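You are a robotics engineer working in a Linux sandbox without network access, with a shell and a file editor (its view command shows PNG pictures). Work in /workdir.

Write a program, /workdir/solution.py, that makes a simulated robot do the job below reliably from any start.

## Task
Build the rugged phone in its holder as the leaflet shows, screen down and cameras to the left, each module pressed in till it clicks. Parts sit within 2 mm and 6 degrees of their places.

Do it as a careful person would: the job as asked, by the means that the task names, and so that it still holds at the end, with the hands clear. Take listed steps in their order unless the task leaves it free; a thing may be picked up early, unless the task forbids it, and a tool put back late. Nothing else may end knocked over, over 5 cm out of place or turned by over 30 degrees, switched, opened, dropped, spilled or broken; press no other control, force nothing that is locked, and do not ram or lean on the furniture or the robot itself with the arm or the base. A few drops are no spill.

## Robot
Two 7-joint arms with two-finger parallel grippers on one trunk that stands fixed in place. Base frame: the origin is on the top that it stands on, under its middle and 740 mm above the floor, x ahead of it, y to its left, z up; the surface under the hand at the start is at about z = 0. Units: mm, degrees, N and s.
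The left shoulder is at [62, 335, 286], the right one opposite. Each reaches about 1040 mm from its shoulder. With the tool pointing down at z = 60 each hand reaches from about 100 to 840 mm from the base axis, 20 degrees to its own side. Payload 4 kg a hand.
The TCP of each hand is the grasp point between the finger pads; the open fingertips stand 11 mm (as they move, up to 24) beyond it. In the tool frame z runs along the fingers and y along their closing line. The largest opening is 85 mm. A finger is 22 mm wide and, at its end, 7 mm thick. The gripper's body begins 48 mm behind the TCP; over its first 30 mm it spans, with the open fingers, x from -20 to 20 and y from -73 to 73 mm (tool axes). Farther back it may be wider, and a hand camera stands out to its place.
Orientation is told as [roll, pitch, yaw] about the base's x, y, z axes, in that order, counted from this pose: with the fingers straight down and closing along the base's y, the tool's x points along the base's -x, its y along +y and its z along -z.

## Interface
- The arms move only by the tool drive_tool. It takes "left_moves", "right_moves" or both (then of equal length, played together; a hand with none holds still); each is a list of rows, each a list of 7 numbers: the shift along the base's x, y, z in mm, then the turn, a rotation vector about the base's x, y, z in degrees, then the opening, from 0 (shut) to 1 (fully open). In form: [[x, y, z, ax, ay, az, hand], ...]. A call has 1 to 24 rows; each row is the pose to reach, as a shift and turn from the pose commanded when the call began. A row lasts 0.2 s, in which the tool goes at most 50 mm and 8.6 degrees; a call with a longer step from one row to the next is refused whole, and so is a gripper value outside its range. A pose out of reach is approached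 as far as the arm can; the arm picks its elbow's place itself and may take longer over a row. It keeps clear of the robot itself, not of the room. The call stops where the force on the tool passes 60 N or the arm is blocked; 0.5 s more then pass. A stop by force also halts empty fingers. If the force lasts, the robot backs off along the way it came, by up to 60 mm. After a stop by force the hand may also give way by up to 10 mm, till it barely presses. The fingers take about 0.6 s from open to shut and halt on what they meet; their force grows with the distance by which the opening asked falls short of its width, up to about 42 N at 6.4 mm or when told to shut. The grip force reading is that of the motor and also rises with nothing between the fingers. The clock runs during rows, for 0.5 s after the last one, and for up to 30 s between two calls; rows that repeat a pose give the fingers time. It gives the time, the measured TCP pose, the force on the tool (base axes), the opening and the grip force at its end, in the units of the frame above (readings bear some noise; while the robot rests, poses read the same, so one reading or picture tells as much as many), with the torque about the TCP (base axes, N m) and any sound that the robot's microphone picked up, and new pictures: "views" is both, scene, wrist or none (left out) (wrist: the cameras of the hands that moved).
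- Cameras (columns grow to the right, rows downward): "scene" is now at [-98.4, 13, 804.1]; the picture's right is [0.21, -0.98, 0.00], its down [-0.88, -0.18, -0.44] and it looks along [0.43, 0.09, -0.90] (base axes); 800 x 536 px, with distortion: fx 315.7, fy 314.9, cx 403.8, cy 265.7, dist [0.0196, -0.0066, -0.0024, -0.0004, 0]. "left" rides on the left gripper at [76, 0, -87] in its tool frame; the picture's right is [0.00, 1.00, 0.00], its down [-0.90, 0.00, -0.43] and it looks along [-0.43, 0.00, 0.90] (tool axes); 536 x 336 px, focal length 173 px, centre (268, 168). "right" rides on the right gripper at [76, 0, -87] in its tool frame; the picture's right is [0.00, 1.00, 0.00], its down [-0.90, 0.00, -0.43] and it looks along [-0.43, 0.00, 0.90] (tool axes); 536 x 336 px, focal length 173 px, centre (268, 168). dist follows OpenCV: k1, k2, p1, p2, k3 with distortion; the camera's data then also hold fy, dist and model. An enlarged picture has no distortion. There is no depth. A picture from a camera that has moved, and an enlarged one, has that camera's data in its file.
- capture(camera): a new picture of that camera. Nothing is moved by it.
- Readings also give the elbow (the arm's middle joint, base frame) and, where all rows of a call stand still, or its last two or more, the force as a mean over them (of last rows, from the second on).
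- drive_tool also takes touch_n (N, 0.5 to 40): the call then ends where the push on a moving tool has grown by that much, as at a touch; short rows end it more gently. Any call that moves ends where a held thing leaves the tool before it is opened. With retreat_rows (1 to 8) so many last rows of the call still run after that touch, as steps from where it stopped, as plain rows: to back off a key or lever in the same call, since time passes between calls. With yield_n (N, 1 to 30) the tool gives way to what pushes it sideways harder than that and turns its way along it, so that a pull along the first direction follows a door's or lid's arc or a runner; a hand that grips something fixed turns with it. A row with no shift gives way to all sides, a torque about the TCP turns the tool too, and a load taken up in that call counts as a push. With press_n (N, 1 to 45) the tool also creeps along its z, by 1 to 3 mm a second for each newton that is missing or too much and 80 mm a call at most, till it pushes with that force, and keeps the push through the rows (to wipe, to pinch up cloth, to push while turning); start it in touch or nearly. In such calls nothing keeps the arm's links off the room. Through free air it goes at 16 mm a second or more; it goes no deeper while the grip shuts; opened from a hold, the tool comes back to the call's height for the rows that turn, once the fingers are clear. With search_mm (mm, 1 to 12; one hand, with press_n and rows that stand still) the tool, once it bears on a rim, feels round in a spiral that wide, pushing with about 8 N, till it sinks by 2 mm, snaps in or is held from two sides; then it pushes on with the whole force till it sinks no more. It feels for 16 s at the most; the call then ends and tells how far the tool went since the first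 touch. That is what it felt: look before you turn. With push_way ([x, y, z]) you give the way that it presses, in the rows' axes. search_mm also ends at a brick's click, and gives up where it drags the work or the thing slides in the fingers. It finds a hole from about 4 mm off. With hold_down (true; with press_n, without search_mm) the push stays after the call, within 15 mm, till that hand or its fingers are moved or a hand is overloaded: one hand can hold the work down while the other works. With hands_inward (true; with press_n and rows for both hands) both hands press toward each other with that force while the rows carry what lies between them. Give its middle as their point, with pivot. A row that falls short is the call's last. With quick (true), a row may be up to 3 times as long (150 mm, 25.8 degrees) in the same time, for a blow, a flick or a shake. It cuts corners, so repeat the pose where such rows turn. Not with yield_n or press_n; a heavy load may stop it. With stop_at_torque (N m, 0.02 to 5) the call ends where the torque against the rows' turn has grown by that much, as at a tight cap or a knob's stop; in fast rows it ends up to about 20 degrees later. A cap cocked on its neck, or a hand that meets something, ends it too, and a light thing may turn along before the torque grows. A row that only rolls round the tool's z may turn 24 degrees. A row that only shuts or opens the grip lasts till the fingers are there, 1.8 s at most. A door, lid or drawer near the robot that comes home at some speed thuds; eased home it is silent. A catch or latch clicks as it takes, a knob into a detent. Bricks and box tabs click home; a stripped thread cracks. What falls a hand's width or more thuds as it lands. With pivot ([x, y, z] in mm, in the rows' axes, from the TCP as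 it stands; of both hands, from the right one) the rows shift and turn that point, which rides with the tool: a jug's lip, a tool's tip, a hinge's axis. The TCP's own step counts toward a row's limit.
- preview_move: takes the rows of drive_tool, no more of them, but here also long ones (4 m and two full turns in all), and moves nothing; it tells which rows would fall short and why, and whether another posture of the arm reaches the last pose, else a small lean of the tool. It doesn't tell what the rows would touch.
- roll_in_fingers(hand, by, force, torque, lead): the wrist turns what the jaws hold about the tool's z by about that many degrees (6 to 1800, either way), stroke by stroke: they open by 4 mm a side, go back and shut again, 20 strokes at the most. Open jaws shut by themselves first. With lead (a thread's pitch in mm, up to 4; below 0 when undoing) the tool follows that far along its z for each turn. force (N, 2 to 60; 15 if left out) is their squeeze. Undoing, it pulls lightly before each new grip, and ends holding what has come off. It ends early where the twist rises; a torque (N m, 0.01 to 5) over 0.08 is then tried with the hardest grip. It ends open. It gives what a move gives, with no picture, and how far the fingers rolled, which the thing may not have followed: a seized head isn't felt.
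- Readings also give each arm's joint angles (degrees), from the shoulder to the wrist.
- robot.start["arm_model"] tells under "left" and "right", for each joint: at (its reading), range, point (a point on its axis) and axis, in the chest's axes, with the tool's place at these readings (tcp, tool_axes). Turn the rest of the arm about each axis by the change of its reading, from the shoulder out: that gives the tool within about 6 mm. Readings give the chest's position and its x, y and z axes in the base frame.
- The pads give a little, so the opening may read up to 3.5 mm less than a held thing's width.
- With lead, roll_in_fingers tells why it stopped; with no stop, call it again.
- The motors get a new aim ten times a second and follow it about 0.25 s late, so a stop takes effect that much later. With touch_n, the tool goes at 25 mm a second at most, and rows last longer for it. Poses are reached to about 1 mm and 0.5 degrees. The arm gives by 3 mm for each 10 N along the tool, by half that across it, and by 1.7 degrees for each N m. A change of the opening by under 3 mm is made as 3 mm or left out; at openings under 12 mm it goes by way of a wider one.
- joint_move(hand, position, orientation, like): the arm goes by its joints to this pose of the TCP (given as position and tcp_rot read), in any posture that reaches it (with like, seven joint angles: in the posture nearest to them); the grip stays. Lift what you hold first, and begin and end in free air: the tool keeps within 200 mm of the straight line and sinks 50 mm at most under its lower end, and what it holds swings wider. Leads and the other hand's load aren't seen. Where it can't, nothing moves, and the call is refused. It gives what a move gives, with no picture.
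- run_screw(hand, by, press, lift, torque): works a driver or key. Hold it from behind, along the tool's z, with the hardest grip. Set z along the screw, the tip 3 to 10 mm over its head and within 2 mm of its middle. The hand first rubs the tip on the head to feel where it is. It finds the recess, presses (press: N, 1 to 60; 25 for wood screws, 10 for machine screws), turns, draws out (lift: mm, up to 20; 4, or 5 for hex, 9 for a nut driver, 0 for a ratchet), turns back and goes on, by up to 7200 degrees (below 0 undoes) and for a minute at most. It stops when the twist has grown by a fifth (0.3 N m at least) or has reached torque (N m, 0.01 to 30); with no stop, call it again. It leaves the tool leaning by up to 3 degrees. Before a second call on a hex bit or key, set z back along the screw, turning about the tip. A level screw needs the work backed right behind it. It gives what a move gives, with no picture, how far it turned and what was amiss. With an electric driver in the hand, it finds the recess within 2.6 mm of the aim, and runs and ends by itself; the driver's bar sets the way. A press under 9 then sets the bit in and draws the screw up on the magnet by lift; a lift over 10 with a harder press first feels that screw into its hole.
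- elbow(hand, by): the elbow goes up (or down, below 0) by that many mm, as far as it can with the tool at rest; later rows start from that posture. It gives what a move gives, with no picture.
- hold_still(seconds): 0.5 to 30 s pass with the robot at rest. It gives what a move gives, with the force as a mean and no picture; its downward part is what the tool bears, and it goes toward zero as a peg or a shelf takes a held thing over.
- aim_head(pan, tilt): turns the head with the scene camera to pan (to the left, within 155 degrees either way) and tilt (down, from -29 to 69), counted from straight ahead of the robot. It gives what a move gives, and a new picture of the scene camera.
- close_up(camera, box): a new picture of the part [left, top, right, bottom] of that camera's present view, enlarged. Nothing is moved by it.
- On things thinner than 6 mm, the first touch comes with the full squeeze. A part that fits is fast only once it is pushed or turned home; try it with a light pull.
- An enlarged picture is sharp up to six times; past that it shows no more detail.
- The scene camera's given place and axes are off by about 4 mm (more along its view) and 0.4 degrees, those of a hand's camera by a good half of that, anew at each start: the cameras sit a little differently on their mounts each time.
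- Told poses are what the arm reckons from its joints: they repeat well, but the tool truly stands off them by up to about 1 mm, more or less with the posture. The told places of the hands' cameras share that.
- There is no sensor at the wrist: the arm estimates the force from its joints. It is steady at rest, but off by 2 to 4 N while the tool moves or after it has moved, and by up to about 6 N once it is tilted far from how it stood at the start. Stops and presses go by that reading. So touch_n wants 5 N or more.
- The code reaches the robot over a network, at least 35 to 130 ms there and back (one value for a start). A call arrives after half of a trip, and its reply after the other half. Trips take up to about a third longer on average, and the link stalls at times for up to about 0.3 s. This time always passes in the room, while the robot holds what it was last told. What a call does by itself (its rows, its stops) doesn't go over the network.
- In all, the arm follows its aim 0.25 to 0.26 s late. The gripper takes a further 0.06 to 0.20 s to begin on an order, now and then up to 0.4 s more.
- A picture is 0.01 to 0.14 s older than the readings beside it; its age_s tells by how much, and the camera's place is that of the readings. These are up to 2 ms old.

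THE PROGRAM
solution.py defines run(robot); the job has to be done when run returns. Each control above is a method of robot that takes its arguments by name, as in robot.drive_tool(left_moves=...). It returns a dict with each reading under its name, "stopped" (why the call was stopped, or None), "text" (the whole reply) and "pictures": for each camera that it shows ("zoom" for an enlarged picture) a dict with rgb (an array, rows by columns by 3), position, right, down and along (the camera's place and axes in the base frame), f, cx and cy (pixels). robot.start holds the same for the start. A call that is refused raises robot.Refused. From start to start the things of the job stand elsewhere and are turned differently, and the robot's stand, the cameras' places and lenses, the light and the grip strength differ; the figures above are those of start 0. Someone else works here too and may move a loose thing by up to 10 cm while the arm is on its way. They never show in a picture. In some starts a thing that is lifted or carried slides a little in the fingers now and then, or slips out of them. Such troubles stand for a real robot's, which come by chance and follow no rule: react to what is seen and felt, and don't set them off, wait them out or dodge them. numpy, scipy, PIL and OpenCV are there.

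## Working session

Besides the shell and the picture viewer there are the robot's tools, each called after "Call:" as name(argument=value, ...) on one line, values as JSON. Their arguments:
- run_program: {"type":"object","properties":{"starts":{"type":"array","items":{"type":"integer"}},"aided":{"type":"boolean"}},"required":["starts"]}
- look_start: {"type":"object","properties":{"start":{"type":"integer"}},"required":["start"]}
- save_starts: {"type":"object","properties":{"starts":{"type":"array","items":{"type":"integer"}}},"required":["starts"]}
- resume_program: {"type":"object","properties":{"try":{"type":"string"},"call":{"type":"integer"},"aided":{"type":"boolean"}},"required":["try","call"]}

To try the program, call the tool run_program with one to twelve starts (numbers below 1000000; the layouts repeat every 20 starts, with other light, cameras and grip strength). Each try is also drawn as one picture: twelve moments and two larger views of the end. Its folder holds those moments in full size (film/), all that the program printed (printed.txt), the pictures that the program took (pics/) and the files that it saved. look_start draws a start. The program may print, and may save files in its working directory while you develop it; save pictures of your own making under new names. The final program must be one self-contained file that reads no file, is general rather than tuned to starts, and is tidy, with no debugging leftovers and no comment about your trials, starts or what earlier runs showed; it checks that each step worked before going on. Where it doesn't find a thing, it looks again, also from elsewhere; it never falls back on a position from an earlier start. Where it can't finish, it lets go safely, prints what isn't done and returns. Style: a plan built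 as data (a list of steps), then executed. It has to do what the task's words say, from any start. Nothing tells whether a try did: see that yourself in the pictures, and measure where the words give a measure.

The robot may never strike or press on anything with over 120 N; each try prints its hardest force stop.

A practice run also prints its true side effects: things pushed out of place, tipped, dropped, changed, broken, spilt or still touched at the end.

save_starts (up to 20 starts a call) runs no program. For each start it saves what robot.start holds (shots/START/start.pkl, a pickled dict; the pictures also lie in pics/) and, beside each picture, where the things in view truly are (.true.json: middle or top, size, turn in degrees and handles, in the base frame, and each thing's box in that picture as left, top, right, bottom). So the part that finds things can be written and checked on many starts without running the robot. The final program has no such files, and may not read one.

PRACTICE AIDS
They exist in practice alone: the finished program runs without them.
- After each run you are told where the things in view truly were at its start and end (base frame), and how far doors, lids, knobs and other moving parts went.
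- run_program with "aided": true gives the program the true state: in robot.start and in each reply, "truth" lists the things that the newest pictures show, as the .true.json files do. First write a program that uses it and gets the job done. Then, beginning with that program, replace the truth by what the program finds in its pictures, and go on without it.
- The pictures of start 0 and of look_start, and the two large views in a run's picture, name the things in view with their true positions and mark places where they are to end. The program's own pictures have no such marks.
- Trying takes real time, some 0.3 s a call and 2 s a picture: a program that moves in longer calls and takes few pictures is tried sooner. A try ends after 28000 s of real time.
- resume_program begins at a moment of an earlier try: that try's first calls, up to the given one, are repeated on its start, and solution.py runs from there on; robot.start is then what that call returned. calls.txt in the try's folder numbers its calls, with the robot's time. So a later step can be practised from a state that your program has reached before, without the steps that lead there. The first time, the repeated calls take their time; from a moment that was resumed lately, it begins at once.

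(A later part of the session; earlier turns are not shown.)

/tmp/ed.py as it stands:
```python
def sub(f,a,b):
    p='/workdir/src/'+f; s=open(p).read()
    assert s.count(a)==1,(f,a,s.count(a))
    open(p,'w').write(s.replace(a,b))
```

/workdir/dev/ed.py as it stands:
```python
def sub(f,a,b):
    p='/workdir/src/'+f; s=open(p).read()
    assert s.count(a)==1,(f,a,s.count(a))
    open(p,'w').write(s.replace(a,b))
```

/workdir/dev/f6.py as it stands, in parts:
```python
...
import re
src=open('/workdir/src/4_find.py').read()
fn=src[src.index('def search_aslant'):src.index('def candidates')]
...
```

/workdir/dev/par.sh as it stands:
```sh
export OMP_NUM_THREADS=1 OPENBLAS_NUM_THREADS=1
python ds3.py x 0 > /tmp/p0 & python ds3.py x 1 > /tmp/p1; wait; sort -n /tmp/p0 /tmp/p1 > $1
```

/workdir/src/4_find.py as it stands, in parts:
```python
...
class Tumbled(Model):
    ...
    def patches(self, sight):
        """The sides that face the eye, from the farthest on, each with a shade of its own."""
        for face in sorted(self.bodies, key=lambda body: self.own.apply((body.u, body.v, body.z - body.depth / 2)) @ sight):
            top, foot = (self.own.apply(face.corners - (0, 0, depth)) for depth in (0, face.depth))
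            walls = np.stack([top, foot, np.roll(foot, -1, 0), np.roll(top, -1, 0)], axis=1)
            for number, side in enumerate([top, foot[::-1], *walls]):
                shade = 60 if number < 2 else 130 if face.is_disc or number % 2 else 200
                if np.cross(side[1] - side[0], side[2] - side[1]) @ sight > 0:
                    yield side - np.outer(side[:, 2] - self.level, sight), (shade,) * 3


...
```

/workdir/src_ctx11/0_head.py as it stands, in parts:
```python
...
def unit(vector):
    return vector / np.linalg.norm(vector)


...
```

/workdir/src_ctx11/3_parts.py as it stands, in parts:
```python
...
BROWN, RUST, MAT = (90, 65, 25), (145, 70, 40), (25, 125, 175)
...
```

```bash
cd /workdir/dev && python - <<'E'
from ed import sub
sub('4_find.py','''            walls = np.stack([top, foot, np.roll(foot, -1, 0), np.roll(top, -1, 0)], axis=1)
            for number, side in enumerate([top, foot[::-1], *walls]):
                shade = 60 if number < 2 else 130 if face.is_disc or number % 2 else 200
                if np.cross(side[1] - side[0], side[2] - side[1]) @ sight > 0:
                    yield side - np.outer(side[:, 2] - self.level, sight), (shade,) * 3
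''','''            for side in [top, foot[::-1], *np.stack([top, foot, np.roll(foot, -1, 0), np.roll(top, -1, 0)], axis=1)]:
                normal = unit(np.cross(side[1] - side[0], side[2] - side[1]))
                if normal @ sight > 0:
                    yield side - np.outer(side[:, 2] - self.level, sight), np.add(MAT, 80.0 if normal[2] > 0.01 else 22.0)
''')
sub('4_find.py','from the farthest on, each with a shade of its own.','from the farthest on. The upper ones stand out most.')
E
bash par.sh new3.txt; paste <(cut -c1-25 old.txt) <(cut -c10- new3.txt) | sort -k2,2 -s
```

```text
 0 - wind g0.62 L2 m0.00 	 g0.59 L2 m0.00 z26.0 t0 7s
 1 - wind g0.75 L1 m0.41 	 g0.72 L1 m0.49 z0.8 t2 10s
 2 - wind g0.61 L1 m0.47 	 g0.60 L1 m0.47 z4.5 t4 10s
 3 - wind g0.63 L2 m0.21 	 g0.59 L1 m0.23 z50.3 t2 10s
 4 - char g0.54 L5 m0.31 	 g0.57 L5 m0.42 z47.3 t6 8s
 5 - char g0.54 L4 m0.35 	 g0.56 L5 m0.41 z32.1 t4 7s
 6 - char g0.51 L2 m0.19 	 g0.54 L4 m0.22 z37.9 t0 10s
 7 - char g0.51 L3 m0.35 	 g0.49 L5 m0.22 z18.5 t2 10s
10 - earp g0.64 L1 m0.40 	 g0.56 L1 m0.33 z38.6 t3 5s
11 - earp g0.80 L1 m0.28 	 g0.70 L1 m0.35 z15.2 t13 5s
12 - earp g0.56 L3 m0.47 	 g0.55 L3 m0.43 z12.7 t5 5s
14 - earp g0.63 L3 m0.36 	 g0.62 L2 m0.36 z22.4 t5 5s
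15 - earp g0.71 L2 m0.45 	 g0.69 L2 m0.40 z15.9 t3 6s
16 - earp g0.84 L2 m0.89 	 g0.84 L2 m0.86 z5.1 t1 5s
18 - earp g0.41 L0 m0.43 	 g0.41 L0 m0.43 z28.5 t8 8s
19 - earp g0.49 L2 m0.35 	 g0.44 L3 m0.30 z44.5 t2 6s
20 - earp g0.49 L1 m0.34 	 g0.36 L3 m0.26 z8.9 t3 5s
21 - earp g0.41 L0 m0.45 	 g0.41 L0 m0.45 z18.6 t20 8s
22 - earp g0.60 L1 m0.38 	 g0.53 L1 m0.36 z64.5 t1 5s
23 - earp g0.84 L3 m0.58 	 g0.68 L2 m0.47 z14.0 t4 5s
24 - grip g0.30 L2 m0.20 	 g0.28 L2 m0.15 z-0.4 t1 9s
40 - moto g0.72 L2 m0.24 	 g0.62 L1 m0.30 z30.8 t1 4s
41 - moto g0.71 L2 m0.27 	 g0.61 L0 m0.24 z47.0 t8 4s
 8 T earp g0.75 L2 m0.84 	 g0.76 L2 m0.85 z4.9 t1 5s
 9 T earp g0.76 L2 m0.85 	 g0.78 L2 m0.84 z5.4 t1 5s
13 T earp g0.74 L2 m0.85 	 g0.77 L2 m0.85 z5.0 t1 5s
17 T earp g0.74 L2 m0.80 	 g0.78 L2 m0.81 z5.3 t0 5s
25 T earp g0.82 L1 m0.78 	 g0.83 L1 m0.77 z6.4 t3 5s
26 T medi g0.83 L2 m0.79 	 g0.79 L2 m0.79 z3.3 t0 5s
27 T medi g0.92 L2 m0.87 	 g0.82 L2 m0.81 z5.2 t2 4s
28 T link g0.76 L1 m0.72 	 g0.78 L1 m0.77 z-0.3 t2 7s
29 T link g0.70 L0 m0.68 	 g0.54 L0 m0.68 z-1.1 t13 7s
30 T link g0.52 L0 m0.37 	 g0.52 L1 m0.70 z-0.2 t2 11s
31 T link g0.85 L1 m0.84 	 g0.86 L1 m0.88 z-0.3 t2 6s
32 T link g0.74 L4 m0.68 	 g0.73 L4 m0.68 z0.2 t1 7s
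33 T link g0.75 L4 m0.71 	 g0.77 L4 m0.72 z-0.2 t1 7s
34 T link g0.77 L4 m0.71 	 g0.74 L4 m0.73 z-0.4 t1 7s
35 T shie g0.85 L3 m0.86 	 g0.74 L3 m0.82 z8.3 t1 5s
36 T moto g0.76 L1 m0.86 	 g0.70 L1 m0.81 z-0.4 t1 3s
37 T moto g0.76 L1 m0.80 	 g0.82 L1 m0.74 z0.7 t0 4s
38 T moto g0.77 L1 m0.81 	 g0.72 L1 m0.75 z-0.1 t1 4s
39 T moto g0.56 L1 m0.45 	 g0.61 L2 m0.69 z0.3 t0 3s
42 T moto g0.54 L1 m0.08 	 g0.43 L2 m0.66 z0.2 t0 3s
43 T moto g0.31 L2 m0.56 	 g0.31 L2 m0.48 z-2.9 t3 4s
44 T moto g0.57 L1 m0.41 	 g0.59 L2 m0.65 z0.2 t0 3s
45 T moto g0.40 L0 m0.26 	 g0.40 L2 m0.41 z4.8 t3 4s
```

```bash
cd /workdir && ls && wc -l src/* && cat mk.sh final.py
```

```text
__pycache__
dev
exp
final.py
last.sh
mk.sh
pics
runs
shots
solution.py
src
src_ctx11
src_ctx2
src_ctx3
src_ctx4
src_ctx5
src_ctx6
src_ctx7
src_ctx8
src_ctx9
start0
    94 src/0_head.py
   190 src/2_vision.py
   165 src/3_parts.py
   379 src/4_find.py
   248 src/5_arm.py
   107 src/6_plan.py
   767 src/7_job.py
   100 src/9_debug.py
  2050 total
#!/bin/bash
# mk.sh [RUN PART]
cd /workdir; cat src/[0-9]_*.py > solution.py
if [ -n "$1" ]; then d=$(ls -d /workdir/runs/$1*|head -1); echo "RESUME=('$d/state_$2.pkl','$2')" >> solution.py; grep "^== $2 " $d/log.txt; fi
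cd /tmp; python -c "import sys; sys.path.insert(0,'/workdir'); import solution"
"""Builds the debug-free solution.py from src."""
import ast, glob, re
text = "".join(open(f).read() for f in sorted(glob.glob("/workdir/src/[0-8]_*.py")))
tree = ast.parse(text); drop = set()
for node in ast.walk(tree):
    if isinstance(node, ast.Expr) and isinstance(node.value, ast.Call) and getattr(node.value.func, "attr", "") == "log":
        drop |= set(range(node.lineno, node.end_lineno + 1))
    if isinstance(node, ast.FunctionDef) and node.name == "log":
        drop |= set(range(node.lineno - 1, node.end_lineno + 1))
out = "".join(l for i, l in enumerate(text.splitlines(True), 1) if i not in drop).rstrip() + "\n"
ast.parse(out)
open("/workdir/solution.py", "w").write(out)
print(len(out.splitlines()), "lines; longest", max(map(len, out.splitlines())), "; log left:", len(re.findall(r"\.log\(", out)))
```

```bash
cd /workdir && cat src/0_head.py src/2_vision.py
```

```text
"""Builds the rugged phone in its holder, part by part, in the order of the leaflet.

Every part is found in pictures, gripped near the fingertips, set on its seat, looked at and then
pressed with the shut fingertips till it clicks. Lengths are in mm, angles in degrees. A part's own
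frame has u along the phone (cameras at -u), v across it and z up from the part's foot.
"""
from contextlib import contextmanager, suppress
from copy import copy
from dataclasses import dataclass, replace
from functools import cached_property, lru_cache
from itertools import product

import cv2
import numpy as np
from scipy.optimize import least_squares
from scipy.sparse import coo_matrix
from scipy.sparse.csgraph import dijkstra
from scipy.spatial.transform import Rotation


class Trouble(Exception):
    """Something that did not work out; the step may be tried again."""


# ---------------------------------------------------------------- geometry

SIGNS = (-1, 1)


def turn(vector):
    """The rotation matrix of a rotation vector."""
    return Rotation.from_rotvec(vector, degrees=True).as_matrix()


def turn_vector(matrix):
    return Rotation.from_matrix(matrix).as_rotvec(degrees=True)


def unit(vector):
    return vector / np.linalg.norm(vector)


def angle_between(a, b):
    return np.degrees(np.arctan2(np.linalg.norm(np.cross(a, b)), np.dot(a, b)))


def wrap(angle, period=360.0):
    return (angle + period / 2) % period - period / 2


class Pose:
    """A rigid frame: its origin p, and its axes as the columns of R."""

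    def __init__(self, p=(0, 0, 0), R=np.eye(3)):
        self.p, self.R = np.array(p, float), np.array(R, float)

    @staticmethod
    def level(x, y, z, yaw=0.0):
        return Pose((x, y, z), turn((0, 0, yaw)))

    def __matmul__(self, other):
        return Pose(self.apply(other.p), self.R @ other.R)

    def apply(self, points):
        return np.asarray(points, float) @ self.R.T + self.p

    def inverse(self):
        return Pose(-self.p @ self.R, self.R.T)

    def shifted(self, by):
        return Pose(self.p + by, self.R)

    def nudged(self, by):
        """This frame after a shift and a turn (six numbers) in its own axes."""
        return self @ Pose(by[:3], turn(by[3:6]))

    def turned_about(self, point, vector):
        """This frame after a turn about a point, both in the axes that it is given in."""
        return Pose(point, turn(vector)) @ self.shifted(np.negative(point))

    @property
    def yaw(self):
        return np.degrees(np.arctan2(self.R[1, 0], self.R[0, 0]))

    @property
    def tilt(self):
        return np.degrees(np.arccos(np.clip(self.R[2, 2], -1, 1)))


def mean_pose(poses):
    return Pose(np.mean([pose.p for pose in poses], axis=0),
                Rotation.from_matrix([pose.R for pose in poses]).mean().as_matrix())


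# ---------------------------------------------------------------- pictures

class View:
    """An enlarged picture with the pose of its camera (axes: right, down, along)."""

    def __init__(self, picture, camera, tool=None, blinds=()):
        self.rgb = np.asarray(picture["rgb"], np.uint8)
        self.f = picture["f"]
        self.centre = np.array([picture["cx"], picture["cy"]])
        self.size = np.array(self.rgb.shape[1::-1])
        self.camera, self.tool = camera, tool
        self.blinds = list(blinds)

    def shifted(self, by):
        other = copy(self)
        other.camera = self.camera.shifted(by)
        return other

    @lru_cache(maxsize=16)
    def blurred(self, width):
        return cv2.GaussianBlur(self.rgb.astype(np.float32), (0, 0), max(width, 0.1))

    @cached_property
    def smooth(self):
        return self.blurred(0.9)

    def project(self, points):
        local = (points - self.camera.p) @ self.camera.R
        return self.centre + self.f * local[..., :2] / np.maximum(local[..., 2:], 1.0)

    def contains(self, pixels, margin=0):
        return np.all((pixels > margin) & (pixels < self.size - margin), axis=-1)

    def sample(self, pixels):
        at = (pixels - 0.5).astype(np.float32)
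        return cv2.remap(self.smooth, at[..., 0], at[..., 1], cv2.INTER_LINEAR, borderMode=cv2.BORDER_REPLICATE)

    def pixels_per_mm(self, point):
        return self.f / ((point - self.camera.p) @ self.camera.R[:, 2])

    def shows(self, points, solids=()):
        """Which points lie in the picture with no finger and none of the solids before them."""
        free = self.contains(self.project(points), 4)
        for pose, half in [*self.blinds, *solids]:
            local = pose.inverse()
            start = local.apply(self.camera.p)
            ray = local.apply(points) - start
            ray[np.abs(ray) < 1e-9] = 1e-9
            a, b = (-half - start) / ray, (half - start) / ray
            enter, leave = np.minimum(a, b).max(1), np.maximum(a, b).min(1)
            free &= ~((enter < leave) & (enter < 0.998) & (leave > 0))
        return free

    def trace(self, points, tangents):
        """Where edge points come to lie in the picture, and the directions along and across them."""
        pixels = self.project(points)
        along = self.project(points + 0.1 * tangents) - pixels
        along /= np.maximum(np.linalg.norm(along, axis=1, keepdims=True), 1e-9)
        return pixels, along, along[:, ::-1] * [1, -1]

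    def find_edges(self, points, tangents, reach):
        """The nearest strong edge across each point: its pixel, its normal and whether there is one."""
        pixels, along, across = self.trace(points, tangents)
        steps = np.arange(-np.ceil(reach) - 1.5, np.ceil(reach) + 1.6, 0.5)
        line = pixels[:, None] + across[:, None] * steps[:, None]
        profile = np.mean([self.sample(line + along[:, None] * k) for k in (-2, 0, 2)], axis=0)
        slope = np.linalg.norm(profile[:, 2:] - profile[:, :-2], axis=2)
        before, middle, after, steps = slope[:, :-2], slope[:, 1:-1], slope[:, 2:], steps[2:-2]
        peaks = middle * (middle >= before) * (middle >= after) * np.exp(-(steps / reach) ** 2)
        best = (np.arange(len(points)), peaks.argmax(1))
        a, b, c = before[best], middle[best], after[best]
        offset = steps[best[1]] + 0.25 * np.clip((a - c) / np.minimum(a - 2 * b + c, -1e-6), -1, 1)
        return pixels + across * offset[:, None], across, (peaks[best] > 0) & (b > EDGE_SLOPE)

    def edge_votes(self, points, tangents, shifts):
        """For each shift of the edge points, how many of them lie on edges of the picture."""
        across = self.trace(points, tangents)[2]
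        pixels = self.project(points + shifts[:, None])
        slope = np.linalg.norm(self.sample(pixels + across) - self.sample(pixels - across), axis=2)
        return np.tanh(slope / (6 * EDGE_SLOPE)).sum(1)

    def edge_agreement(self, points, tangents):
        """How much more the picture changes across the edge points than along them, however faint it is."""
        pixels, along, across = self.trace(points, tangents)
        steps = np.array([across, 3 * along])
        over, by = np.linalg.norm(self.sample(pixels + steps) - self.sample(pixels - steps), axis=2)
        return np.mean((over - by) / (over + by + 3 * EDGE_SLOPE))


EDGE_SLOPE = 3.5


def align(views, edges_at, spread, reaches):
    """Fits a model's edges to pictures.

    edges_at(x) gives points and tangents for each view; x starts at zero and is expected to stay
    within about `spread`. Returns x and the share of the points that lie on an edge.
    """
    x = np.zeros(len(spread))
    for reach in reaches:
        found = [view.find_edges(*edges, reach) for view, edges in zip(views, edges_at(x))]

        def gaps(x):
            return np.concatenate([((view.project(points) - pixels) * normals).sum(1)[good]
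                                   for view, (points, _), (pixels, normals, good)
                                   in zip(views, edges_at(x), found)])

        soft = max(0.5, reach / 4)

        def costs(x):
            gap = gaps(x)
            return np.r_[np.sign(gap) * np.sqrt(np.log1p((gap / soft) ** 2)) * EDGE_WEIGHT, x / spread]

        x = least_squares(costs, x, x_scale=spread, max_nfev=15).x
    return x, np.sum(np.abs(gaps(x)) < 1.0) / sum(len(good) for *_, good in found)


EDGE_WEIGHT = 0.7


def grid(steps, dimensions):
    """All points with these steps along each of the first axes, and zero along the others."""
    axes = np.meshgrid(*[steps] * dimensions, *[[0.0]] * (3 - dimensions))
    return np.column_stack([axis.ravel() for axis in axes])


def line_edge(start, end, count):
    start, end = np.array(start, float), np.array(end, float)
    points = start + (end - start) * ((np.arange(count) + 0.5) / count)[:, None]
    return points, np.tile(unit(end - start), (count, 1))


def join(edges):
    return np.vstack([points for points, _ in edges]), np.vstack([tangents for _, tangents in edges])


def carried(pose, edges):
    return pose.apply(edges[0]), edges[1] @ pose.R.T


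# ---------------------------------------------------------------- fingers

PAD_HALF_WIDTH, PAD_LENGTH, PAD_THICKNESS, PAD_FACING, PAD_CORNER = 10.95, 37.4, 6.57, 1.58, 4.9


def tip_reach(opening):
    """How far the fingertips stand beyond the TCP."""
    return np.sqrt(57.5 ** 2 - (opening / 2 - 5.5) ** 2) - 33.2


def pad_edges(opening):
    """The edges of the finger pads that the hand camera sees, in the tool frame."""
    x, tip, root = PAD_HALF_WIDTH, tip_reach(opening), tip_reach(opening) - PAD_LENGTH
    corner_x, corner_z = x - 0.17 * PAD_CORNER, tip - 0.45 * PAD_CORNER
    edges = []
    for side in (-1, 1):
        face, seam, back = (side * (opening / 2 + depth) for depth in (0, PAD_FACING, PAD_THICKNESS))
        edges += [line_edge((x, back, tip - 6), (x, back, tip - 10), 4),
                  line_edge((x, seam, tip - 6), (x, seam, root + 2), 12),
                  line_edge((-x, face, tip - 6), (-x, face, root + 5), 12),
                  line_edge((-5, face, tip), (5, face, tip), 6),
                  line_edge((x, seam + 0.6 * side, root), (x, back - 2 * side, root), 5),
                  line_edge((corner_x, face + 0.7 * side, corner_z), (corner_x, back - 0.7 * side, corner_z), 6)]
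    return join(edges)


def finger_soles(closed, opened):
    """Points on the undersides of the pads and of the links behind them, as they go between two openings."""
    x, y = np.array(list(product(np.linspace(-11.4, 11.4, 22), np.linspace(0, 7.2, 8)))).T
    return np.vstack([np.c_[x, side * (opening / 2 + out), np.full(len(x), tip_reach(opening) - back)]
                      for opening in np.linspace(closed, opened, 3) for side in SIGNS
                      for out, back in ((y, 0), (PAD_THICKNESS + 2 * y, 14))])


def calibrate_mount(views, openings):
    """The hand camera's pose in the tool frame, from pictures of the fingers at several openings."""
    told = views[0].camera
    shifts = grid(np.arange(-6, 6.1, 0.5), 3)
    votes = sum(view.edge_votes(*pad_edges(opening), shifts) for view, opening in zip(views, openings))
    rough = told.shifted(-shifts[votes.argmax()])

    def edges_at(x):
        seen = told @ rough.nudged(x).inverse()
        return [carried(seen, pad_edges(opening + slack)) for opening, slack in zip(openings, x[6:])]

    spread = np.r_[3, 3, 3, 0.4, 0.4, 0.4, np.full(len(views), 0.4)]
    x, support = align(views, edges_at, spread, (5, 3, 2, 2))
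    return rough.nudged(x), support
```

```bash
cd /workdir && cat src/3_parts.py
```

```text
# ---------------------------------------------------------------- what the parts look like

SILVER, GREY, DARK, BLACK = (170, 172, 182), (135, 135, 145), (58, 58, 64), (30, 30, 32)
WHITE, CREAM, GOLD, COPPER = (225, 225, 220), (210, 205, 180), (190, 155, 80), (195, 125, 70)
ORANGE, RED, LENS = (210, 120, 55), (165, 45, 42), (32, 36, 80)
OLIVE, GREEN, BLUE = (85, 108, 62), (55, 90, 72), (45, 65, 115)
BROWN, RUST, MAT = (90, 65, 25), (145, 70, 40), (25, 125, 175)
MAT_HEIGHT, STAND_HEIGHT, BED_HEIGHT = 5.0, 13.0, 20.0


@dataclass(frozen=True)
class Face:
    """A level rectangle or disc on a part. With a depth it is the top of a solid."""
    u: float
    v: float
    z: float
    length: float
    width: float
    colour: tuple = None
    depth: float = 0.0
    corner: float = 0.5
    sharp: bool = True

    @property
    def is_disc(self):
        return self.width == 0

    @property
    def half(self):
        return np.array([self.length, self.width or self.length]) / 2

    @cached_property
    def corners(self):
        if self.is_disc:
            angle = np.linspace(0, 2 * np.pi, 48, endpoint=False)
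            shape = np.c_[np.cos(angle), np.sin(angle)]
        else:
            shape = np.array([(-1, -1), (1, -1), (1, 1), (-1, 1)])
        return np.insert(shape * self.half + (self.u, self.v), 2, self.z, axis=1)

    @cached_property
    def outline(self):
        """Its corners, rounded."""
        angle = np.radians(np.add.outer((0, 90, 180, 270), np.linspace(1, 89, 12))).ravel()
        out, radius = np.c_[np.cos(angle), np.sin(angle)], min(*self.half, np.inf if self.is_disc else self.corner)
        return np.insert(np.sign(out) * (self.half - radius) + out * radius + (self.u, self.v), 2, self.z, axis=1)

    def edges(self):
        middle = np.array([self.u, self.v, self.z])
        if self.is_disc:
            angle = np.linspace(0, 2 * np.pi, int(8 + 2 * self.length), endpoint=False)
            cos, sin = np.cos(angle), np.sin(angle)
            return middle + self.length / 2 * np.c_[cos, sin, 0 * cos], np.c_[-sin, cos, 0 * cos]
        edges = []
        for along, across in (np.eye(3)[:2], np.eye(3)[1::-1]):
            run, offset = self.half @ along[:2] - self.corner, self.half @ across[:2] * across
            if run > 0.1:
                edges += [line_edge(middle + side * offset - run * along, middle + side * offset + run * along,
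                                    int(2.5 * np.sqrt(run)) + 1) for side in (-1, 1)]
        return join(edges)

    def wireframe(self):
        """All edges of the solid under the face."""
        uprights = [] if self.is_disc else [line_edge(corner, corner - (0, 0, self.depth), 5) for corner in self.corners]
        return join([self.edges(), replace(self, z=self.z - self.depth).edges(), *uprights])

    def boxes(self):
        """Poses and half sizes of boxes that fill the solid under the face."""
        half = np.r_[self.half * (0.7 if self.is_disc else 1.0), self.depth / 2] - 0.15
        return [(Pose.level(self.u, self.v, self.z - self.depth / 2, yaw), half)
                for yaw in ((0, 30, 60) if self.is_disc else (0,))]


def disc(u, v, z, diameter, colour=None, **more):
    return Face(u, v, z, diameter, 0, colour, **more)


def stripes(count, pitch, z, length, width, colour):
    return [Face(0, (k - (count - 1) / 2) * pitch, z, length, width, colour) for k in range(count)]


def lens(v, z, ring, glass, pupil):
    return [disc(0, v, z, ring, SILVER), disc(0, v, z, glass, BLACK), disc(0, v, z, pupil, LENS)]


def camera_faces(size, height, colour):
    top = height + 1.25
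    return [Face(0, 0, height - 0.1, size - 0.13, size - 0.13, colour, height),
            disc(0, 0, top, 0.82 * size, BLACK, sharp=False), *lens(0, top, 0.685 * size, 0.49 * size, 0.211 * size)]


def rim(u, v, z, length, width, colour=None):
    """The low wall round a seat. The seat's own face comes after it and hollows it out."""
    return Face(u, v, z + 1.4, length + 3.2, width and width + 3.2, colour, sharp=False)


def pad(u, v, length, width, colour=GOLD, rim_colour=BLACK):
    """A seat on a circuit board: a flat pad inside a rim."""
    return [rim(u, v, 2, length, width, rim_colour), Face(u, v, 2.05, length + 0.12, width + 0.12, colour)]


def pocket(u, v, length, width):
    """A seat on the frame's floor."""
    return [rim(u, v, 4, length, width, BLACK), Face(u, v, 4.25, length + 0.3, width and width + 0.35, GREY)]


FACES = {
    "holder": [Face(0, 0, 8, 194, 100, SILVER, corner=8, sharp=False), Face(0, 0, 20, 135.7, 47.7, DARK, 12, 2),
               *[Face(80 * end, 0, 25, 7, 27, ORANGE, sharp=False) for end in SIGNS],
               *[Face(52 * end, 36 * side, 25, 12, 7, ORANGE, sharp=False) for end in SIGNS for side in SIGNS]],
    "frame": [Face(0, 0, 3.8, 151.8, 63.8, GREY, 3.8, 11), *pocket(-67.5, 17.5, 8, 11), *pocket(-67.5, 0, 8, 14),
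              *pocket(-67.5, -18, 9, 0), *pocket(-35.5, 0, 48, 52), *pocket(18, 0, 52, 48),
              *pocket(58.5, 13, 21, 22), *pocket(58.5, -13, 21, 22),
              Face(-35.5, 0, 4.05, 30, 34, ORANGE), Face(18, 0, 4.05, 44, 40, DARK),
              Face(-73, 0, 6.4, 2, 8, sharp=False), Face(73, 0, 6.4, 2, 20, sharp=False),
              *[Face(u, 29 * side, 6.4, 16, 2, sharp=False) for u in (-47, 49) for side in SIGNS]],
    "antenna": [Face(0, 0, 4.85, 7.9, 10.9, CREAM, 4.85, 1), *stripes(3, 3, 5.15, 6, 1.3, GOLD)],
    "earpiece": [Face(0, 0, 4.9, 7.95, 13.95, DARK, 4.9, 1), Face(0, 0, 5.05, 6, 11, SILVER),
                 *stripes(5, 1.8, 5.15, 4, 1, BLACK)],
    "motor": [disc(0, 0, 4.1, 9, SILVER, depth=4.45), disc(0, 0, 4.25, 6.9, DARK)],
    "board": [Face(0, 0, 1.85, 47.7, 51.8, GREEN, 1.85, 1), *pad(-15.5, 16, 9, 9), *pad(-15.5, 0, 11, 11),
              *pad(-15.5, -17, 13, 13), *pad(4, 17, 14.4, 12.2, BLACK, SILVER), *pad(4, -17, 14, 12, GOLD, SILVER),
              *pad(19, 12, 6, 10), *pad(19, -14, 6, 10), Face(4, 1, 6, 13.9, 13, SILVER, 4, 1)],
    "speaker": [Face(0, 0, 5.3, 20.6, 21.7, DARK, 5.3, 3), Face(0, 0, 6.1, 15, 17, SILVER, corner=2),
                *stripes(7, 1.857, 6.15, 10, 1, BLACK)],
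    "charge": [Face(0, 0, 1.85, 20.7, 21.8, BLUE, 1.85, 1),
               *[Face(5.27 * end, 7, 2, 7.1, 5, DARK, sharp=False) for end in SIGNS],
               *[Face(5.27 * end, 9.78, 2, 8.4, 0.6, WHITE) for end in SIGNS],
               *[Face(u * end, 7.9, 2, 0.65, 3.6, WHITE) for u in (1.4, 9.15) for end in SIGNS],
               *pad(-5.5, -1, 6, 10), Face(5.5, -1, 5.5, 9, 11, SILVER, 3.5, sharp=False)],
    "card": [Face(0, 0, 3.85, 13.9, 11.9, WHITE, 3.85, 1), Face(0, 0, 4.1, 9, 7, GOLD),
             *stripes(3, 2.33, 4.15, 9, 1.3, BROWN)],
    "shield": [Face(0, 0, 3.85, 13.9, 11.9, COPPER, 3.85, 1),
               *[disc(4 * end, 3 * side, 4.1, 1.15, BLACK) for end in SIGNS for side in SIGNS]],
    "small": camera_faces(9, 5, DARK),
    "medium": camera_faces(11, 5.5, GOLD),
    "large": camera_faces(13, 6, SILVER),
    "cell": [Face(0, 0, 5.7, 51.6, 47.7, DARK, 5.7, 2), Face(-22, -13.95, 6.05, 7.5, 10.6, GOLD),
             rim(6, -10, 6, 26, 22), Face(6, -10, 6.3, 26.4, 22.5), Face(-9, 18.7, 6, 28, 4.4, GREY, sharp=False),
             Face(0, 11.5, 6, 44, 4, (100, 100, 102), sharp=False)],
    "ribbon": [Face(0, 0, 5.65, 63.5, 9.1, ORANGE, 1), Face(0, 0, 7.7, 13.9, 9.1, ORANGE, 2),
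               *[Face(34.75 * end, 0, 7, 6, 10, DARK, 7, sharp=False) for end in SIGNS],
               *[Face(34.7 * end, 0, 7.15, 5, 9, SILVER) for end in SIGNS]],
    "link": [Face(3, 0, 5.4, 12.1, 8.1, RED, 1), Face(-6, 0, 7, 6, 10, RED, 7, sharp=False),
             Face(-6, 0, 7.15, 5, 9, SILVER)],
    "coil": [Face(0, 0, 2.4, 25.9, 21.95, DARK, 2.4, 1), disc(0, 0, 3, 18.35, ORANGE), disc(0, 0, 3, 7.85, DARK)],
    "cover": [Face(0, 0, 11.6, 151.4, 63.4, OLIVE, 11.6, 11), rim(-51, 0, 12, 18, 50), Face(-51, 0, 12.2, 18.4, 50.6),
              disc(-51, 16, 12.1, 7.55, DARK), disc(-51, 0, 12.1, 9.25, DARK), disc(-51, -17, 12.1, 10.9, DARK),
              rim(-24, 0, 12, 12, 0), disc(-24, 0, 12.1, 12.7), rim(28, 0, 12, 50, 18), Face(28, 0, 12.2, 50.4, 18.5)],
    "grip": [Face(0, 0, 3.85, 49.8, 17.9, ORANGE, 3.85, 4), *stripes(4, 2.5, 4.1, 36, 1.33, RUST)],
    "reader": [disc(0, 0, 4, 12, GOLD, depth=4), disc(0, 0, 4.1, 10, BLACK)],
    "window": [Face(0, 0, 3.8, 17.9, 49.8, DARK, 3.8, 4),
               *[face for v in (-16.45, 0, 16.45) for face in lens(v, 4.2, 10.8, 7.75, 3.3)]],
}

# The turn after which a part looks the same again; a round one has none of its own.
SYMMETRY = {"holder": 180, "antenna": 180, "earpiece": 180, "speaker": 180, "card": 180, "shield": 180,
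            "ribbon": 180, "coil": 180, "grip": 180, "window": 180, "small": 90, "medium": 90, "large": 90,
            "motor": 1, "reader": 1}


def moved(faces, by):
    return [replace(face, u=face.u + by[0], v=face.v + by[1], z=face.z + by[2]) for face in faces]
```

```bash
cd /workdir && cat src/4_find.py
```

```text
# ---------------------------------------------------------------- finding a part

class Model:
    """The faces of a part as edges to fit, solids that hide, and a drawing to search for."""
    plain = False

    def __init__(self, faces, symmetry=360):
        self.faces, self.symmetry = faces, symmetry
        self.edges = join([face.edges() for face in faces if face.sharp])
        self.wireframe = join([self.edges, *[face.wireframe() for face in faces if face.depth]])
        self.solids = [box for face in faces if face.depth for box in face.boxes()]
        corners = np.vstack([face.corners[:, :2] for face in faces])
        self.half = np.abs(corners).max(0)
        self.top = max(face.z for face in faces)
        self.level = float(np.median(self.edges[0][:, 2]))
        self.radius = float(np.linalg.norm(corners, axis=1).max())
        self.size = 2 * np.sqrt(self.half.prod())
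        self.grain, self.leeway = max(0.45, self.size / 50), max(14, self.size / 4)
        self.vividness = np.interp(self.size, (30, 100), (1, 0.78))     # large parts have few marks to match

    def corners(self, pose, margin=0.0):
        box = [(u, v, z) for u in SIGNS for v in SIGNS for z in (0, 1)] * np.r_[self.half + margin, self.top]
        return pose.apply(box)

    def footprint(self, share=1.0):
        """Points all over the plane of its foot, or over the middle of it."""
        return grid(np.linspace(-share, share, 41), 2) * np.r_[self.half, 0]

    def gap(self, pose, other):
        """How far apart its corners lie in two poses, sideways."""
        return float(np.linalg.norm((self.corners(pose) - self.corners(other))[:, :2], axis=1).mean())

    def solids_at(self, pose):
        return [(pose @ middle, half) for middle, half in self.solids]

    def patches(self, sight):
        """The outlines and colours that show from above, along whatever line of sight."""
        return [(face.outline, face.colour) for face in self.faces if face.colour]

    @lru_cache(maxsize=192)
    def pattern(self, yaw, step, slope):
        """The part on a mat, seen at a slope: its colours and its edges, each with the weights of its pixels."""
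        fine, reach = 4, int((self.radius + self.top * np.hypot(*slope)) / step) + 5
        size, R = (2 * reach + 1) * fine, turn((0, 0, yaw))
        image = np.full((size, size, 4), (*MAT, 0), np.uint8)
        for outline, colour in self.patches((*slope, 1) @ R):
            corners = outline @ R[:2].T * fine / step + (size - 1) / 2
            cv2.fillConvexPoly(image, np.round(corners * 16).astype(np.int32), (*colour, 255), shift=4)
        image = cv2.resize(image, (size // fine,) * 2, interpolation=cv2.INTER_AREA).astype(np.float32)
        drawing, cover = np.ascontiguousarray(image[..., :3]), image[..., 3] / 255
        inner, outer = cv2.erode(cover, np.ones((3, 3))) + 0.2 * cover, cv2.dilate(cover, np.ones((5, 5)))
        colours = cv2.GaussianBlur(drawing, (0, 0), 0.6)
        return colours - (colours.mean(2) * inner).sum() / inner.sum(), inner, edge_field(drawing), outer


class Tumbled(Model):
    """A part after a turn that lays it on its back or its side. It is known by its shape alone."""
    plain = True

    def __init__(self, upright, R):
        self.bodies, on_back = [face for face in upright.faces if face.depth], R[2, 2] < -0.5
        corners = np.vstack([face.corners - (0, 0, depth) for face in self.bodies for depth in (0, face.depth)]) @ R.T
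        middle = (corners.min(0) + corners.max(0)) / 2
        self.own = Pose((*-middle[:2], -upright.corners(Pose(R=R))[:, 2].min()), R)
        faces, edges = [], []
        for face in self.bodies:
            length, width, depth = np.abs(R) @ np.r_[2 * face.half, face.depth]
            u, v, z = self.own.apply((face.u, face.v, face.z - face.depth / 2))
            faces.append(Face(u, v, z + depth / 2, length, face.width if on_back else width, face.colour, depth,
                              face.corner if on_back else 0.5))
            edges.append(carried(self.own, face.wireframe()) if face.is_disc else faces[-1].wireframe())
        super().__init__(faces, upright.symmetry if on_back else 180 if len(faces) == 1 else 360)
        self.edges, self.solids = join(edges), upright.solids_at(self.own)

    def patches(self, sight):
        """The sides that face the eye, from the farthest on. The upper ones stand out most."""
        for face in sorted(self.bodies, key=lambda body: self.own.apply((body.u, body.v, body.z - body.depth / 2)) @ sight):
            top, foot = (self.own.apply(face.corners - (0, 0, depth)) for depth in (0, face.depth))
            for side in [top, foot[::-1], *np.stack([top, foot, np.roll(foot, -1, 0), np.roll(top, -1, 0)], axis=1)]:
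                normal = unit(np.cross(side[1] - side[0], side[2] - side[1]))
                if normal @ sight > 0:
                    yield side - np.outer(side[:, 2] - self.level, sight), np.add(MAT, 80.0 if normal[2] > 0.01 else 22.0)


def top_view(views, plane, reach, step):
    """The pictures laid on the xy plane of a pose, x along the columns and y along the rows, and each pixel's place."""
    x, y = (np.arange(-int(r / step), int(r / step) + 1) * step for r in np.broadcast_to(reach, 2))
    places = np.stack(np.broadcast_arrays(x[None], y[:, None], 0.0), axis=-1)
    points, image, border = plane.apply(places), np.zeros(places.shape, np.float32), np.ones(places.shape[:2])
    for view in views:
        if view.contains(view.project(points[::4, ::4])).any():
            pixels = view.project(points)
            inside = np.minimum(pixels, view.size - pixels).min(2)
            source = view.blurred(round(0.4 * step * view.pixels_per_mm(plane.p), 1))
            at = (pixels - 0.5).astype(np.float32)
            image[inside > border] = cv2.remap(source, at[..., 0], at[..., 1], cv2.INTER_LINEAR)[inside > border]
            border = np.maximum(border, inside)
    return image, places


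def edge_field(image):
    """The direction of the edges at each pixel, whichever of their sides is the brighter."""
    smooth = cv2.GaussianBlur(image, (0, 0), 0.7)
    dx, dy = (cv2.Sobel(smooth, cv2.CV_32F, *order) / 8 for order in ((1, 0), (0, 1)))
    energy = (dx * dx + dy * dy).sum(2, keepdims=True)
    return np.dstack([(dx * dx - dy * dy).sum(2), (2 * dx * dy).sum(2)]) / (energy + 150)


def likeness(model, image, yaws, step, slope):
    """For each pixel, how like the part its colours and edges are (1 at best), and at which yaw."""
    def correlate(a, b):
        return cv2.filter2D(a, -1, b, borderType=cv2.BORDER_CONSTANT)

    field = edge_field(image)
    sums, squares, energy = image.sum(2), (image ** 2).sum(2), (field ** 2).sum(2)
    scores = []
    for yaw in yaws:
        colours, inner, lines, outer = model.pattern(yaw, step, slope)
        count = 3 * inner.sum()
        variance = correlate(squares, inner) - correlate(sums, inner) ** 2 / count
        colour = sum(correlate(image[..., k], colours[..., k] * inner) for k in range(3))
        colour /= np.sqrt((np.maximum(variance, 0) + 30 * count) * ((colours ** 2).sum(2) * inner).sum())
        shape = sum(correlate(field[..., k], lines[..., k] * outer) for k in range(2))
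        shape /= np.sqrt((correlate(energy, outer) + 0.02 * outer.sum()) * ((lines ** 2).sum(2) * outer).sum())
        scores.append(shape if model.plain else (colour + shape) / 2)
    return np.max(scores, axis=0), np.asarray(yaws)[np.argmax(scores, axis=0)]


def share_explained(things, eye, plane, image, step, size):
    """For each pixel of a top view, what share of the edges round it are outlines of known things."""
    lines, local = np.zeros(image.shape[:2], np.float32), plane.inverse()
    eye = local.apply(eye)
    for pose, faces in things:
        for face in faces:
            rays = (local @ pose).apply(face.corners) - eye
            seen = eye - rays * eye[2] / np.minimum(rays[:, 2:], -1)
            cells = np.round(seen[:, :2] / step).astype(np.int32) + np.int32(lines.shape[::-1]) // 2
            cv2.fillConvexPoly(lines, cells, 0)
            cv2.polylines(lines, [cells], True, 1, int(1.5 + 0.006 * abs(eye[2]) / step))
    energy, window = (edge_field(image) ** 2).sum(2), (int(size / step) + 5,) * 2
    return cv2.blur(energy * lines, window) / (cv2.blur(energy, window) + 0.01)


def search(model, views, around, reach, yaws, step, count=1, known=()):
    """The likeliest poses of a part in the plane of a pose and within reach of it, each with its score.

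    What merely looks like the part on one of the known things scores less.
    """
    plane = around @ Pose((0, 0, model.level))
    eye = plane.inverse().apply(views[0].camera.p)
    slope = tuple(np.round(np.clip(eye[:2] / eye[2], -2, 2), 1) * model.plain)
    image, places = top_view(views, plane, np.add(reach, model.radius + model.top * np.hypot(*slope) + 4 * step), step)
    score, yaw = likeness(model, image, yaws, step, slope)
    if known:
        score *= 1 - 0.7 * share_explained(known, views[0].camera.p, plane, image, step, model.size)
    score[np.any(np.abs(places[..., :2]) > np.add(reach, step), axis=2)] = -1
    found = []
    for _ in range(count):
        best = np.unravel_index(score.argmax(), score.shape)
        found.append((float(score[best]), around @ Pose.level(*places[best], yaw[best])))
        score[np.linalg.norm(places - places[best], axis=2) < model.half.min()] = -1
    return found


def best_first(found):
    return sorted(found, key=lambda hit: -hit[0])


def could_rest(model, pose, known):
    """Whether the known things there are about as high as the foot of the part."""
    ground = Relief(known, pose.p, model.radius + 4, 2.0).map
    return ground.min() - 8 < pose.p[2] < ground.max() + 9


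def search_aslant(model, views, pose, reach, yaws, known=(), slants=(28,)):
    """Searches round a pose for a part that may lie higher or lower and, if upright, may lean on something."""
    level, middle, found = Pose.level(*pose.p, pose.yaw), (0, 0, model.level), []
    flats = [slid_to_height(level, middle, views[0], height + model.level) for height in (2, 13, 26, 37)]
    for flat in [flat for flat in flats if known and could_rest(model, flat, known)] or flats:
        for slant, bearing in [(0, 0), *product(() if model.plain else slants, range(0, 360, 45))]:
            if flat.p[2] + 5 > model.half.min() * np.sin(np.radians(slant)):
                start = flat.turned_about(flat.apply(middle), slant * turn((0, 0, bearing + pose.yaw))[:, 0])
                score, hit = search(model, views, start, reach, yaws, 1.3 * model.grain)[0]
                found.append((score - 0.002 * slant, hit))
    return best_first(found)


def candidates(model, views, centre, reach, count, known=(), may_lean=False):
    """Searches an area at any yaw, first roughly and then finely."""
    rough = max(0.8, model.size / 22)
    turn_step = float(np.clip(np.degrees(2.5 * rough / model.radius), 6, 22.5))
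    yaws = np.add.outer(np.arange(0, model.symmetry, 90), np.linspace(-0.7, 0.7, 5) * turn_step).ravel()
    found = []
    for _, pose in search(model, views, Pose(centre), reach, np.arange(0, model.symmetry, turn_step), rough, count, known):
        if may_lean:
            pose = search_aslant(model, views, pose, 4 * rough, yaws, known)[0][1]
        found += search(model, views, pose, 2 * rough, yaws, model.grain, 1, known)
    return found


def blue_mats(views, centre, reach):
    """The pose and the face of each large blue patch."""
    step = 3.0
    image, places = top_view(views, Pose((*centre, MAT_HEIGHT)), reach, step)
    blue = (image[..., 2] > 1.5 * image[..., 0] + 15).astype(np.uint8)
    _, labels, boxes, _ = cv2.connectedComponentsWithStats(cv2.morphologyEx(blue, cv2.MORPH_OPEN, np.ones((3, 3))))
    rectangles = [cv2.minAreaRect(np.float32(places[labels == label][:, :2] + centre))
                  for label, box in enumerate(boxes) if label and box[-1] * step ** 2 > 9000]
    return [(Pose.level(*middle, 0, yaw), Face(0, 0, MAT_HEIGHT, *np.add(size, step))) for middle, size, yaw in rectangles]


def visible_edges(model, pose, view, edges=None):
    points, tangents = edges or model.edges
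    seen = view.shows(pose.apply(points), model.solids_at(pose))
    if seen.sum() < 8:
        raise Trouble("it is out of sight")
    return points[seen], tangents[seen]


def best_shift(model, pose, view, shifts):
    """The pose after that one of the shifts which lays most of the model's edges on the picture's."""
    votes = view.edge_votes(*carried(pose, visible_edges(model, pose, view)), shifts)
    return pose.shifted(shifts[votes.argmax()])


def fit(model, pose, views, spread):
    """The pose at which the model's edges lie best on the pictures, and the share of them that do."""
    edges = [visible_edges(model, pose, view) for view in views]
    x, support = align(views, lambda x: [carried(pose.nudged(x), part) for part in edges],
                       np.array(spread, float), (5, 3, 2))
    return pose.nudged(x), support


def fit_level(model, pose, view, reach, spread=(1, 1, 0.4, 1.5, 1.5, 2.5)):
    """Fits a thing of known height that lies within reach of the pose."""
    return fit(model, best_shift(model, pose, view, grid(np.arange(-reach, reach + 0.1, 0.3), 2)), [view], spread)


def fit_height(model, pose, views, reach, spread):
    """Fits a thing whose pose agrees with the first view, and whose height is within reach of it.

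    The two lines of sight may miss each other a little; the second one is then believed.
    """
    first, second = (pose.apply((0, 0, model.level)) - view.camera.p for view in views)
    aside = unit(np.cross(first, second))
    steps = np.array(list(product(np.arange(-reach, reach + 0.1, 0.3), np.arange(-0.75, 0.8, 0.15))))
    found = best_shift(model, pose, views[1], steps @ [first / first[2], aside])
    views = [views[0].shifted((found.p - pose.p) @ aside * aside), views[1]]
    return fit(model, fit(model, found, views, spread)[0], views, spread)


def best_yaw(model, pose, view):
    """The pose, turned till the sides of the part run along the picture's edges. Round marks cannot tell that."""
    reach = min(45, model.symmetry / 2, 300 / model.radius)
    return max((pose @ Pose.level(0, 0, 0, yaw) for yaw in np.linspace(-reach, reach, 91)),
               key=lambda turned: view.edge_agreement(*carried(turned, visible_edges(model, turned, view, model.wireframe))))


def slid_to_height(pose, point, view, height):
    """The pose, moved along the line of sight to one of its points till that point is at a known height."""
    seen = pose.apply(point)
    ray = seen - view.camera.p
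    return pose.shifted(ray * (height - seen[2]) / ray[2])


def levelled(pose, point, view, foot):
    """The level pose with its foot at a known height that shows a point where the given pose shows it."""
    seen = slid_to_height(pose, point, view, foot + point[2]).apply(point)
    return Pose.level(*seen, pose.yaw) @ Pose(np.negative(point))


def merit_of(model, pose, views, support):
    """How well a fitted pose agrees with the pictures, by its edges and by its looks (1 at best)."""
    scores = [search(model, [view], pose, 0, (0,), 0.8 * model.grain)[0][0] for view in views]
    return (support + 0.7 * max(scores) + 0.3 * min(scores)) / 2 - 0.001 * pose.tilt


def fit_anyhow(model, pose, views):
    """Fits a thing to two pictures, at whatever height and slant it lies. Returns the merit and the pose."""
    def starts():
        yield pose
        found = search_aslant(model, views[:1], pose, 4 + model.size / 8, (-8, -4, 0, 4, 8), slants=(9, 18, 28, 40))
        yield from (start for _, start in found[:10])

    results = [(0.0, pose)]
    for start in starts():
        with suppress(Trouble):
            found, _ = fit_level(model, start, views[0], 2.1, (1.5, 1.5, 2, 3, 3, 3))
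            found, support = fit_height(model, found, views, 20, (1, 1, 1, 3, 3, 2))
            results.append((merit_of(model, found, views, support), found))
            if support > 0.8 and found.tilt < 3:
                break
    return best_first(results)[0]


def fit_in_hand(model, held, view, tips):
    """Fits a held thing that may have slid along the pads and turned between them.

    Its distance from the fingertips is hard to see, and is taken to be as it was.
    """
    results = []
    shifts = np.array(list(product(np.arange(-12, 12.1, 0.3), np.arange(-0.9, 1, 0.3), [0]))) @ view.tool.R.T
    for pitch in np.array([0, -5, 5, -11, 11, -18, 18]) * min(1, 40 / model.radius):
        start = best_shift(model, view.tool @ held.turned_about(tips, (0, pitch, 0)), view, shifts)
        pose, support = fit(model, start, [view], (1, 1, 0.4, 1.5, 1.5, 2))
        ray = pose.apply((0, 0, model.level)) - view.camera.p
        error = pose.inverse().apply(view.tool.apply(tips))[2] - held.inverse().apply(tips)[2]
        found = view.tool.inverse() @ pose.shifted(ray * error / (ray @ pose.R[:, 2]))
        results.append((support - 0.004 * abs(pitch), found, support))
        if support > 0.97:
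            break
    return max(results, key=lambda result: result[0])[1:]


class Relief:
    """A map of the heights round a point. Things are poses with faces; later faces replace earlier ones."""

    def __init__(self, things, centre, reach, step):
        self.corner, self.step = centre[:2] - reach, step
        self.map = np.zeros((int(2 * reach / step),) * 2, np.float32)
        for pose, faces in things:
            for face in faces:
                corners = pose.apply(face.corners)
                cv2.fillConvexPoly(self.map, self.cells(corners), float(corners[:, 2].max()))

    def cells(self, points):
        return np.round((points[:, :2] - self.corner) / self.step).astype(np.int32)

    @property
    def points(self):
        """The middle of each cell, at its height."""
        rows, columns = np.indices(self.map.shape) * self.step
        return np.dstack([columns + self.corner[0], rows + self.corner[1], self.map])

    def under(self, points):
        columns, rows = np.clip(self.cells(points), 0, len(self.map) - 1).T
        return self.map[rows, columns]

    def clearance(self, points):
        return float(np.min(points[:, 2] - self.under(points)))

    def within(self, radius, operation):
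        """For each cell, the greatest height within a radius (dilate), or the range of the heights (gradient)."""
        size = 2 * int(round(radius / self.step)) + 1
        return cv2.morphologyEx(self.map, operation, cv2.getStructuringElement(cv2.MORPH_ELLIPSE, (size, size)))

    def cheapest_way(self, costs, start, end):
        """The points from start to end that cross the cells at the least cost."""
        index = np.arange(costs.size).reshape(costs.shape)
        inner = index[1:-1, 1:-1].ravel()
        moves = [(0, 1), (1, 0), (1, 1), (1, -1)]
        sources = np.tile(inner, len(moves))
        targets = np.concatenate([inner + rows * len(index) + columns for rows, columns in moves])
        weights = np.repeat(np.linalg.norm(moves, axis=1), len(inner)) * (costs.flat[sources] + costs.flat[targets])
        first, last = index[tuple(self.cells(np.array([start, end])).T[::-1])]
        graph = coo_matrix((weights, (sources, targets)), shape=(costs.size,) * 2)
        following = dijkstra(graph, directed=False, indices=last, return_predecessors=True)[1]
        way = [first]
        while way[-1] != last:
            way.append(following[way[-1]])
        return np.vstack([start, self.points.reshape(-1, 3)[way[1:-1]], end])[:, :2]


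def spaced_evenly(line, count):
    """So many points at equal distances along a line of points, up to its end."""
    gone = np.r_[0, np.cumsum(np.linalg.norm(np.diff(line, axis=0), axis=1))]
    return np.column_stack([np.interp(np.linspace(0, gone[-1], count + 1)[1:], gone, axis) for axis in line.T])


MODELS = {name: Model(faces, SYMMETRY.get(name, 360)) for name, faces in FACES.items()}


def stand_faces(name):
    """What a part lies on at the start, in the frame of the part."""
    if name == "frame":
        return [Face(0, 0, MAT_HEIGHT - STAND_HEIGHT, 122, 52), *[Face(45 * end, 0, 0, 7, 52) for end in SIGNS]]
    return [] if name == "cover" else [Face(0, 0, 0, *np.maximum(2 * MODELS[name].half - 5, 4))]
```

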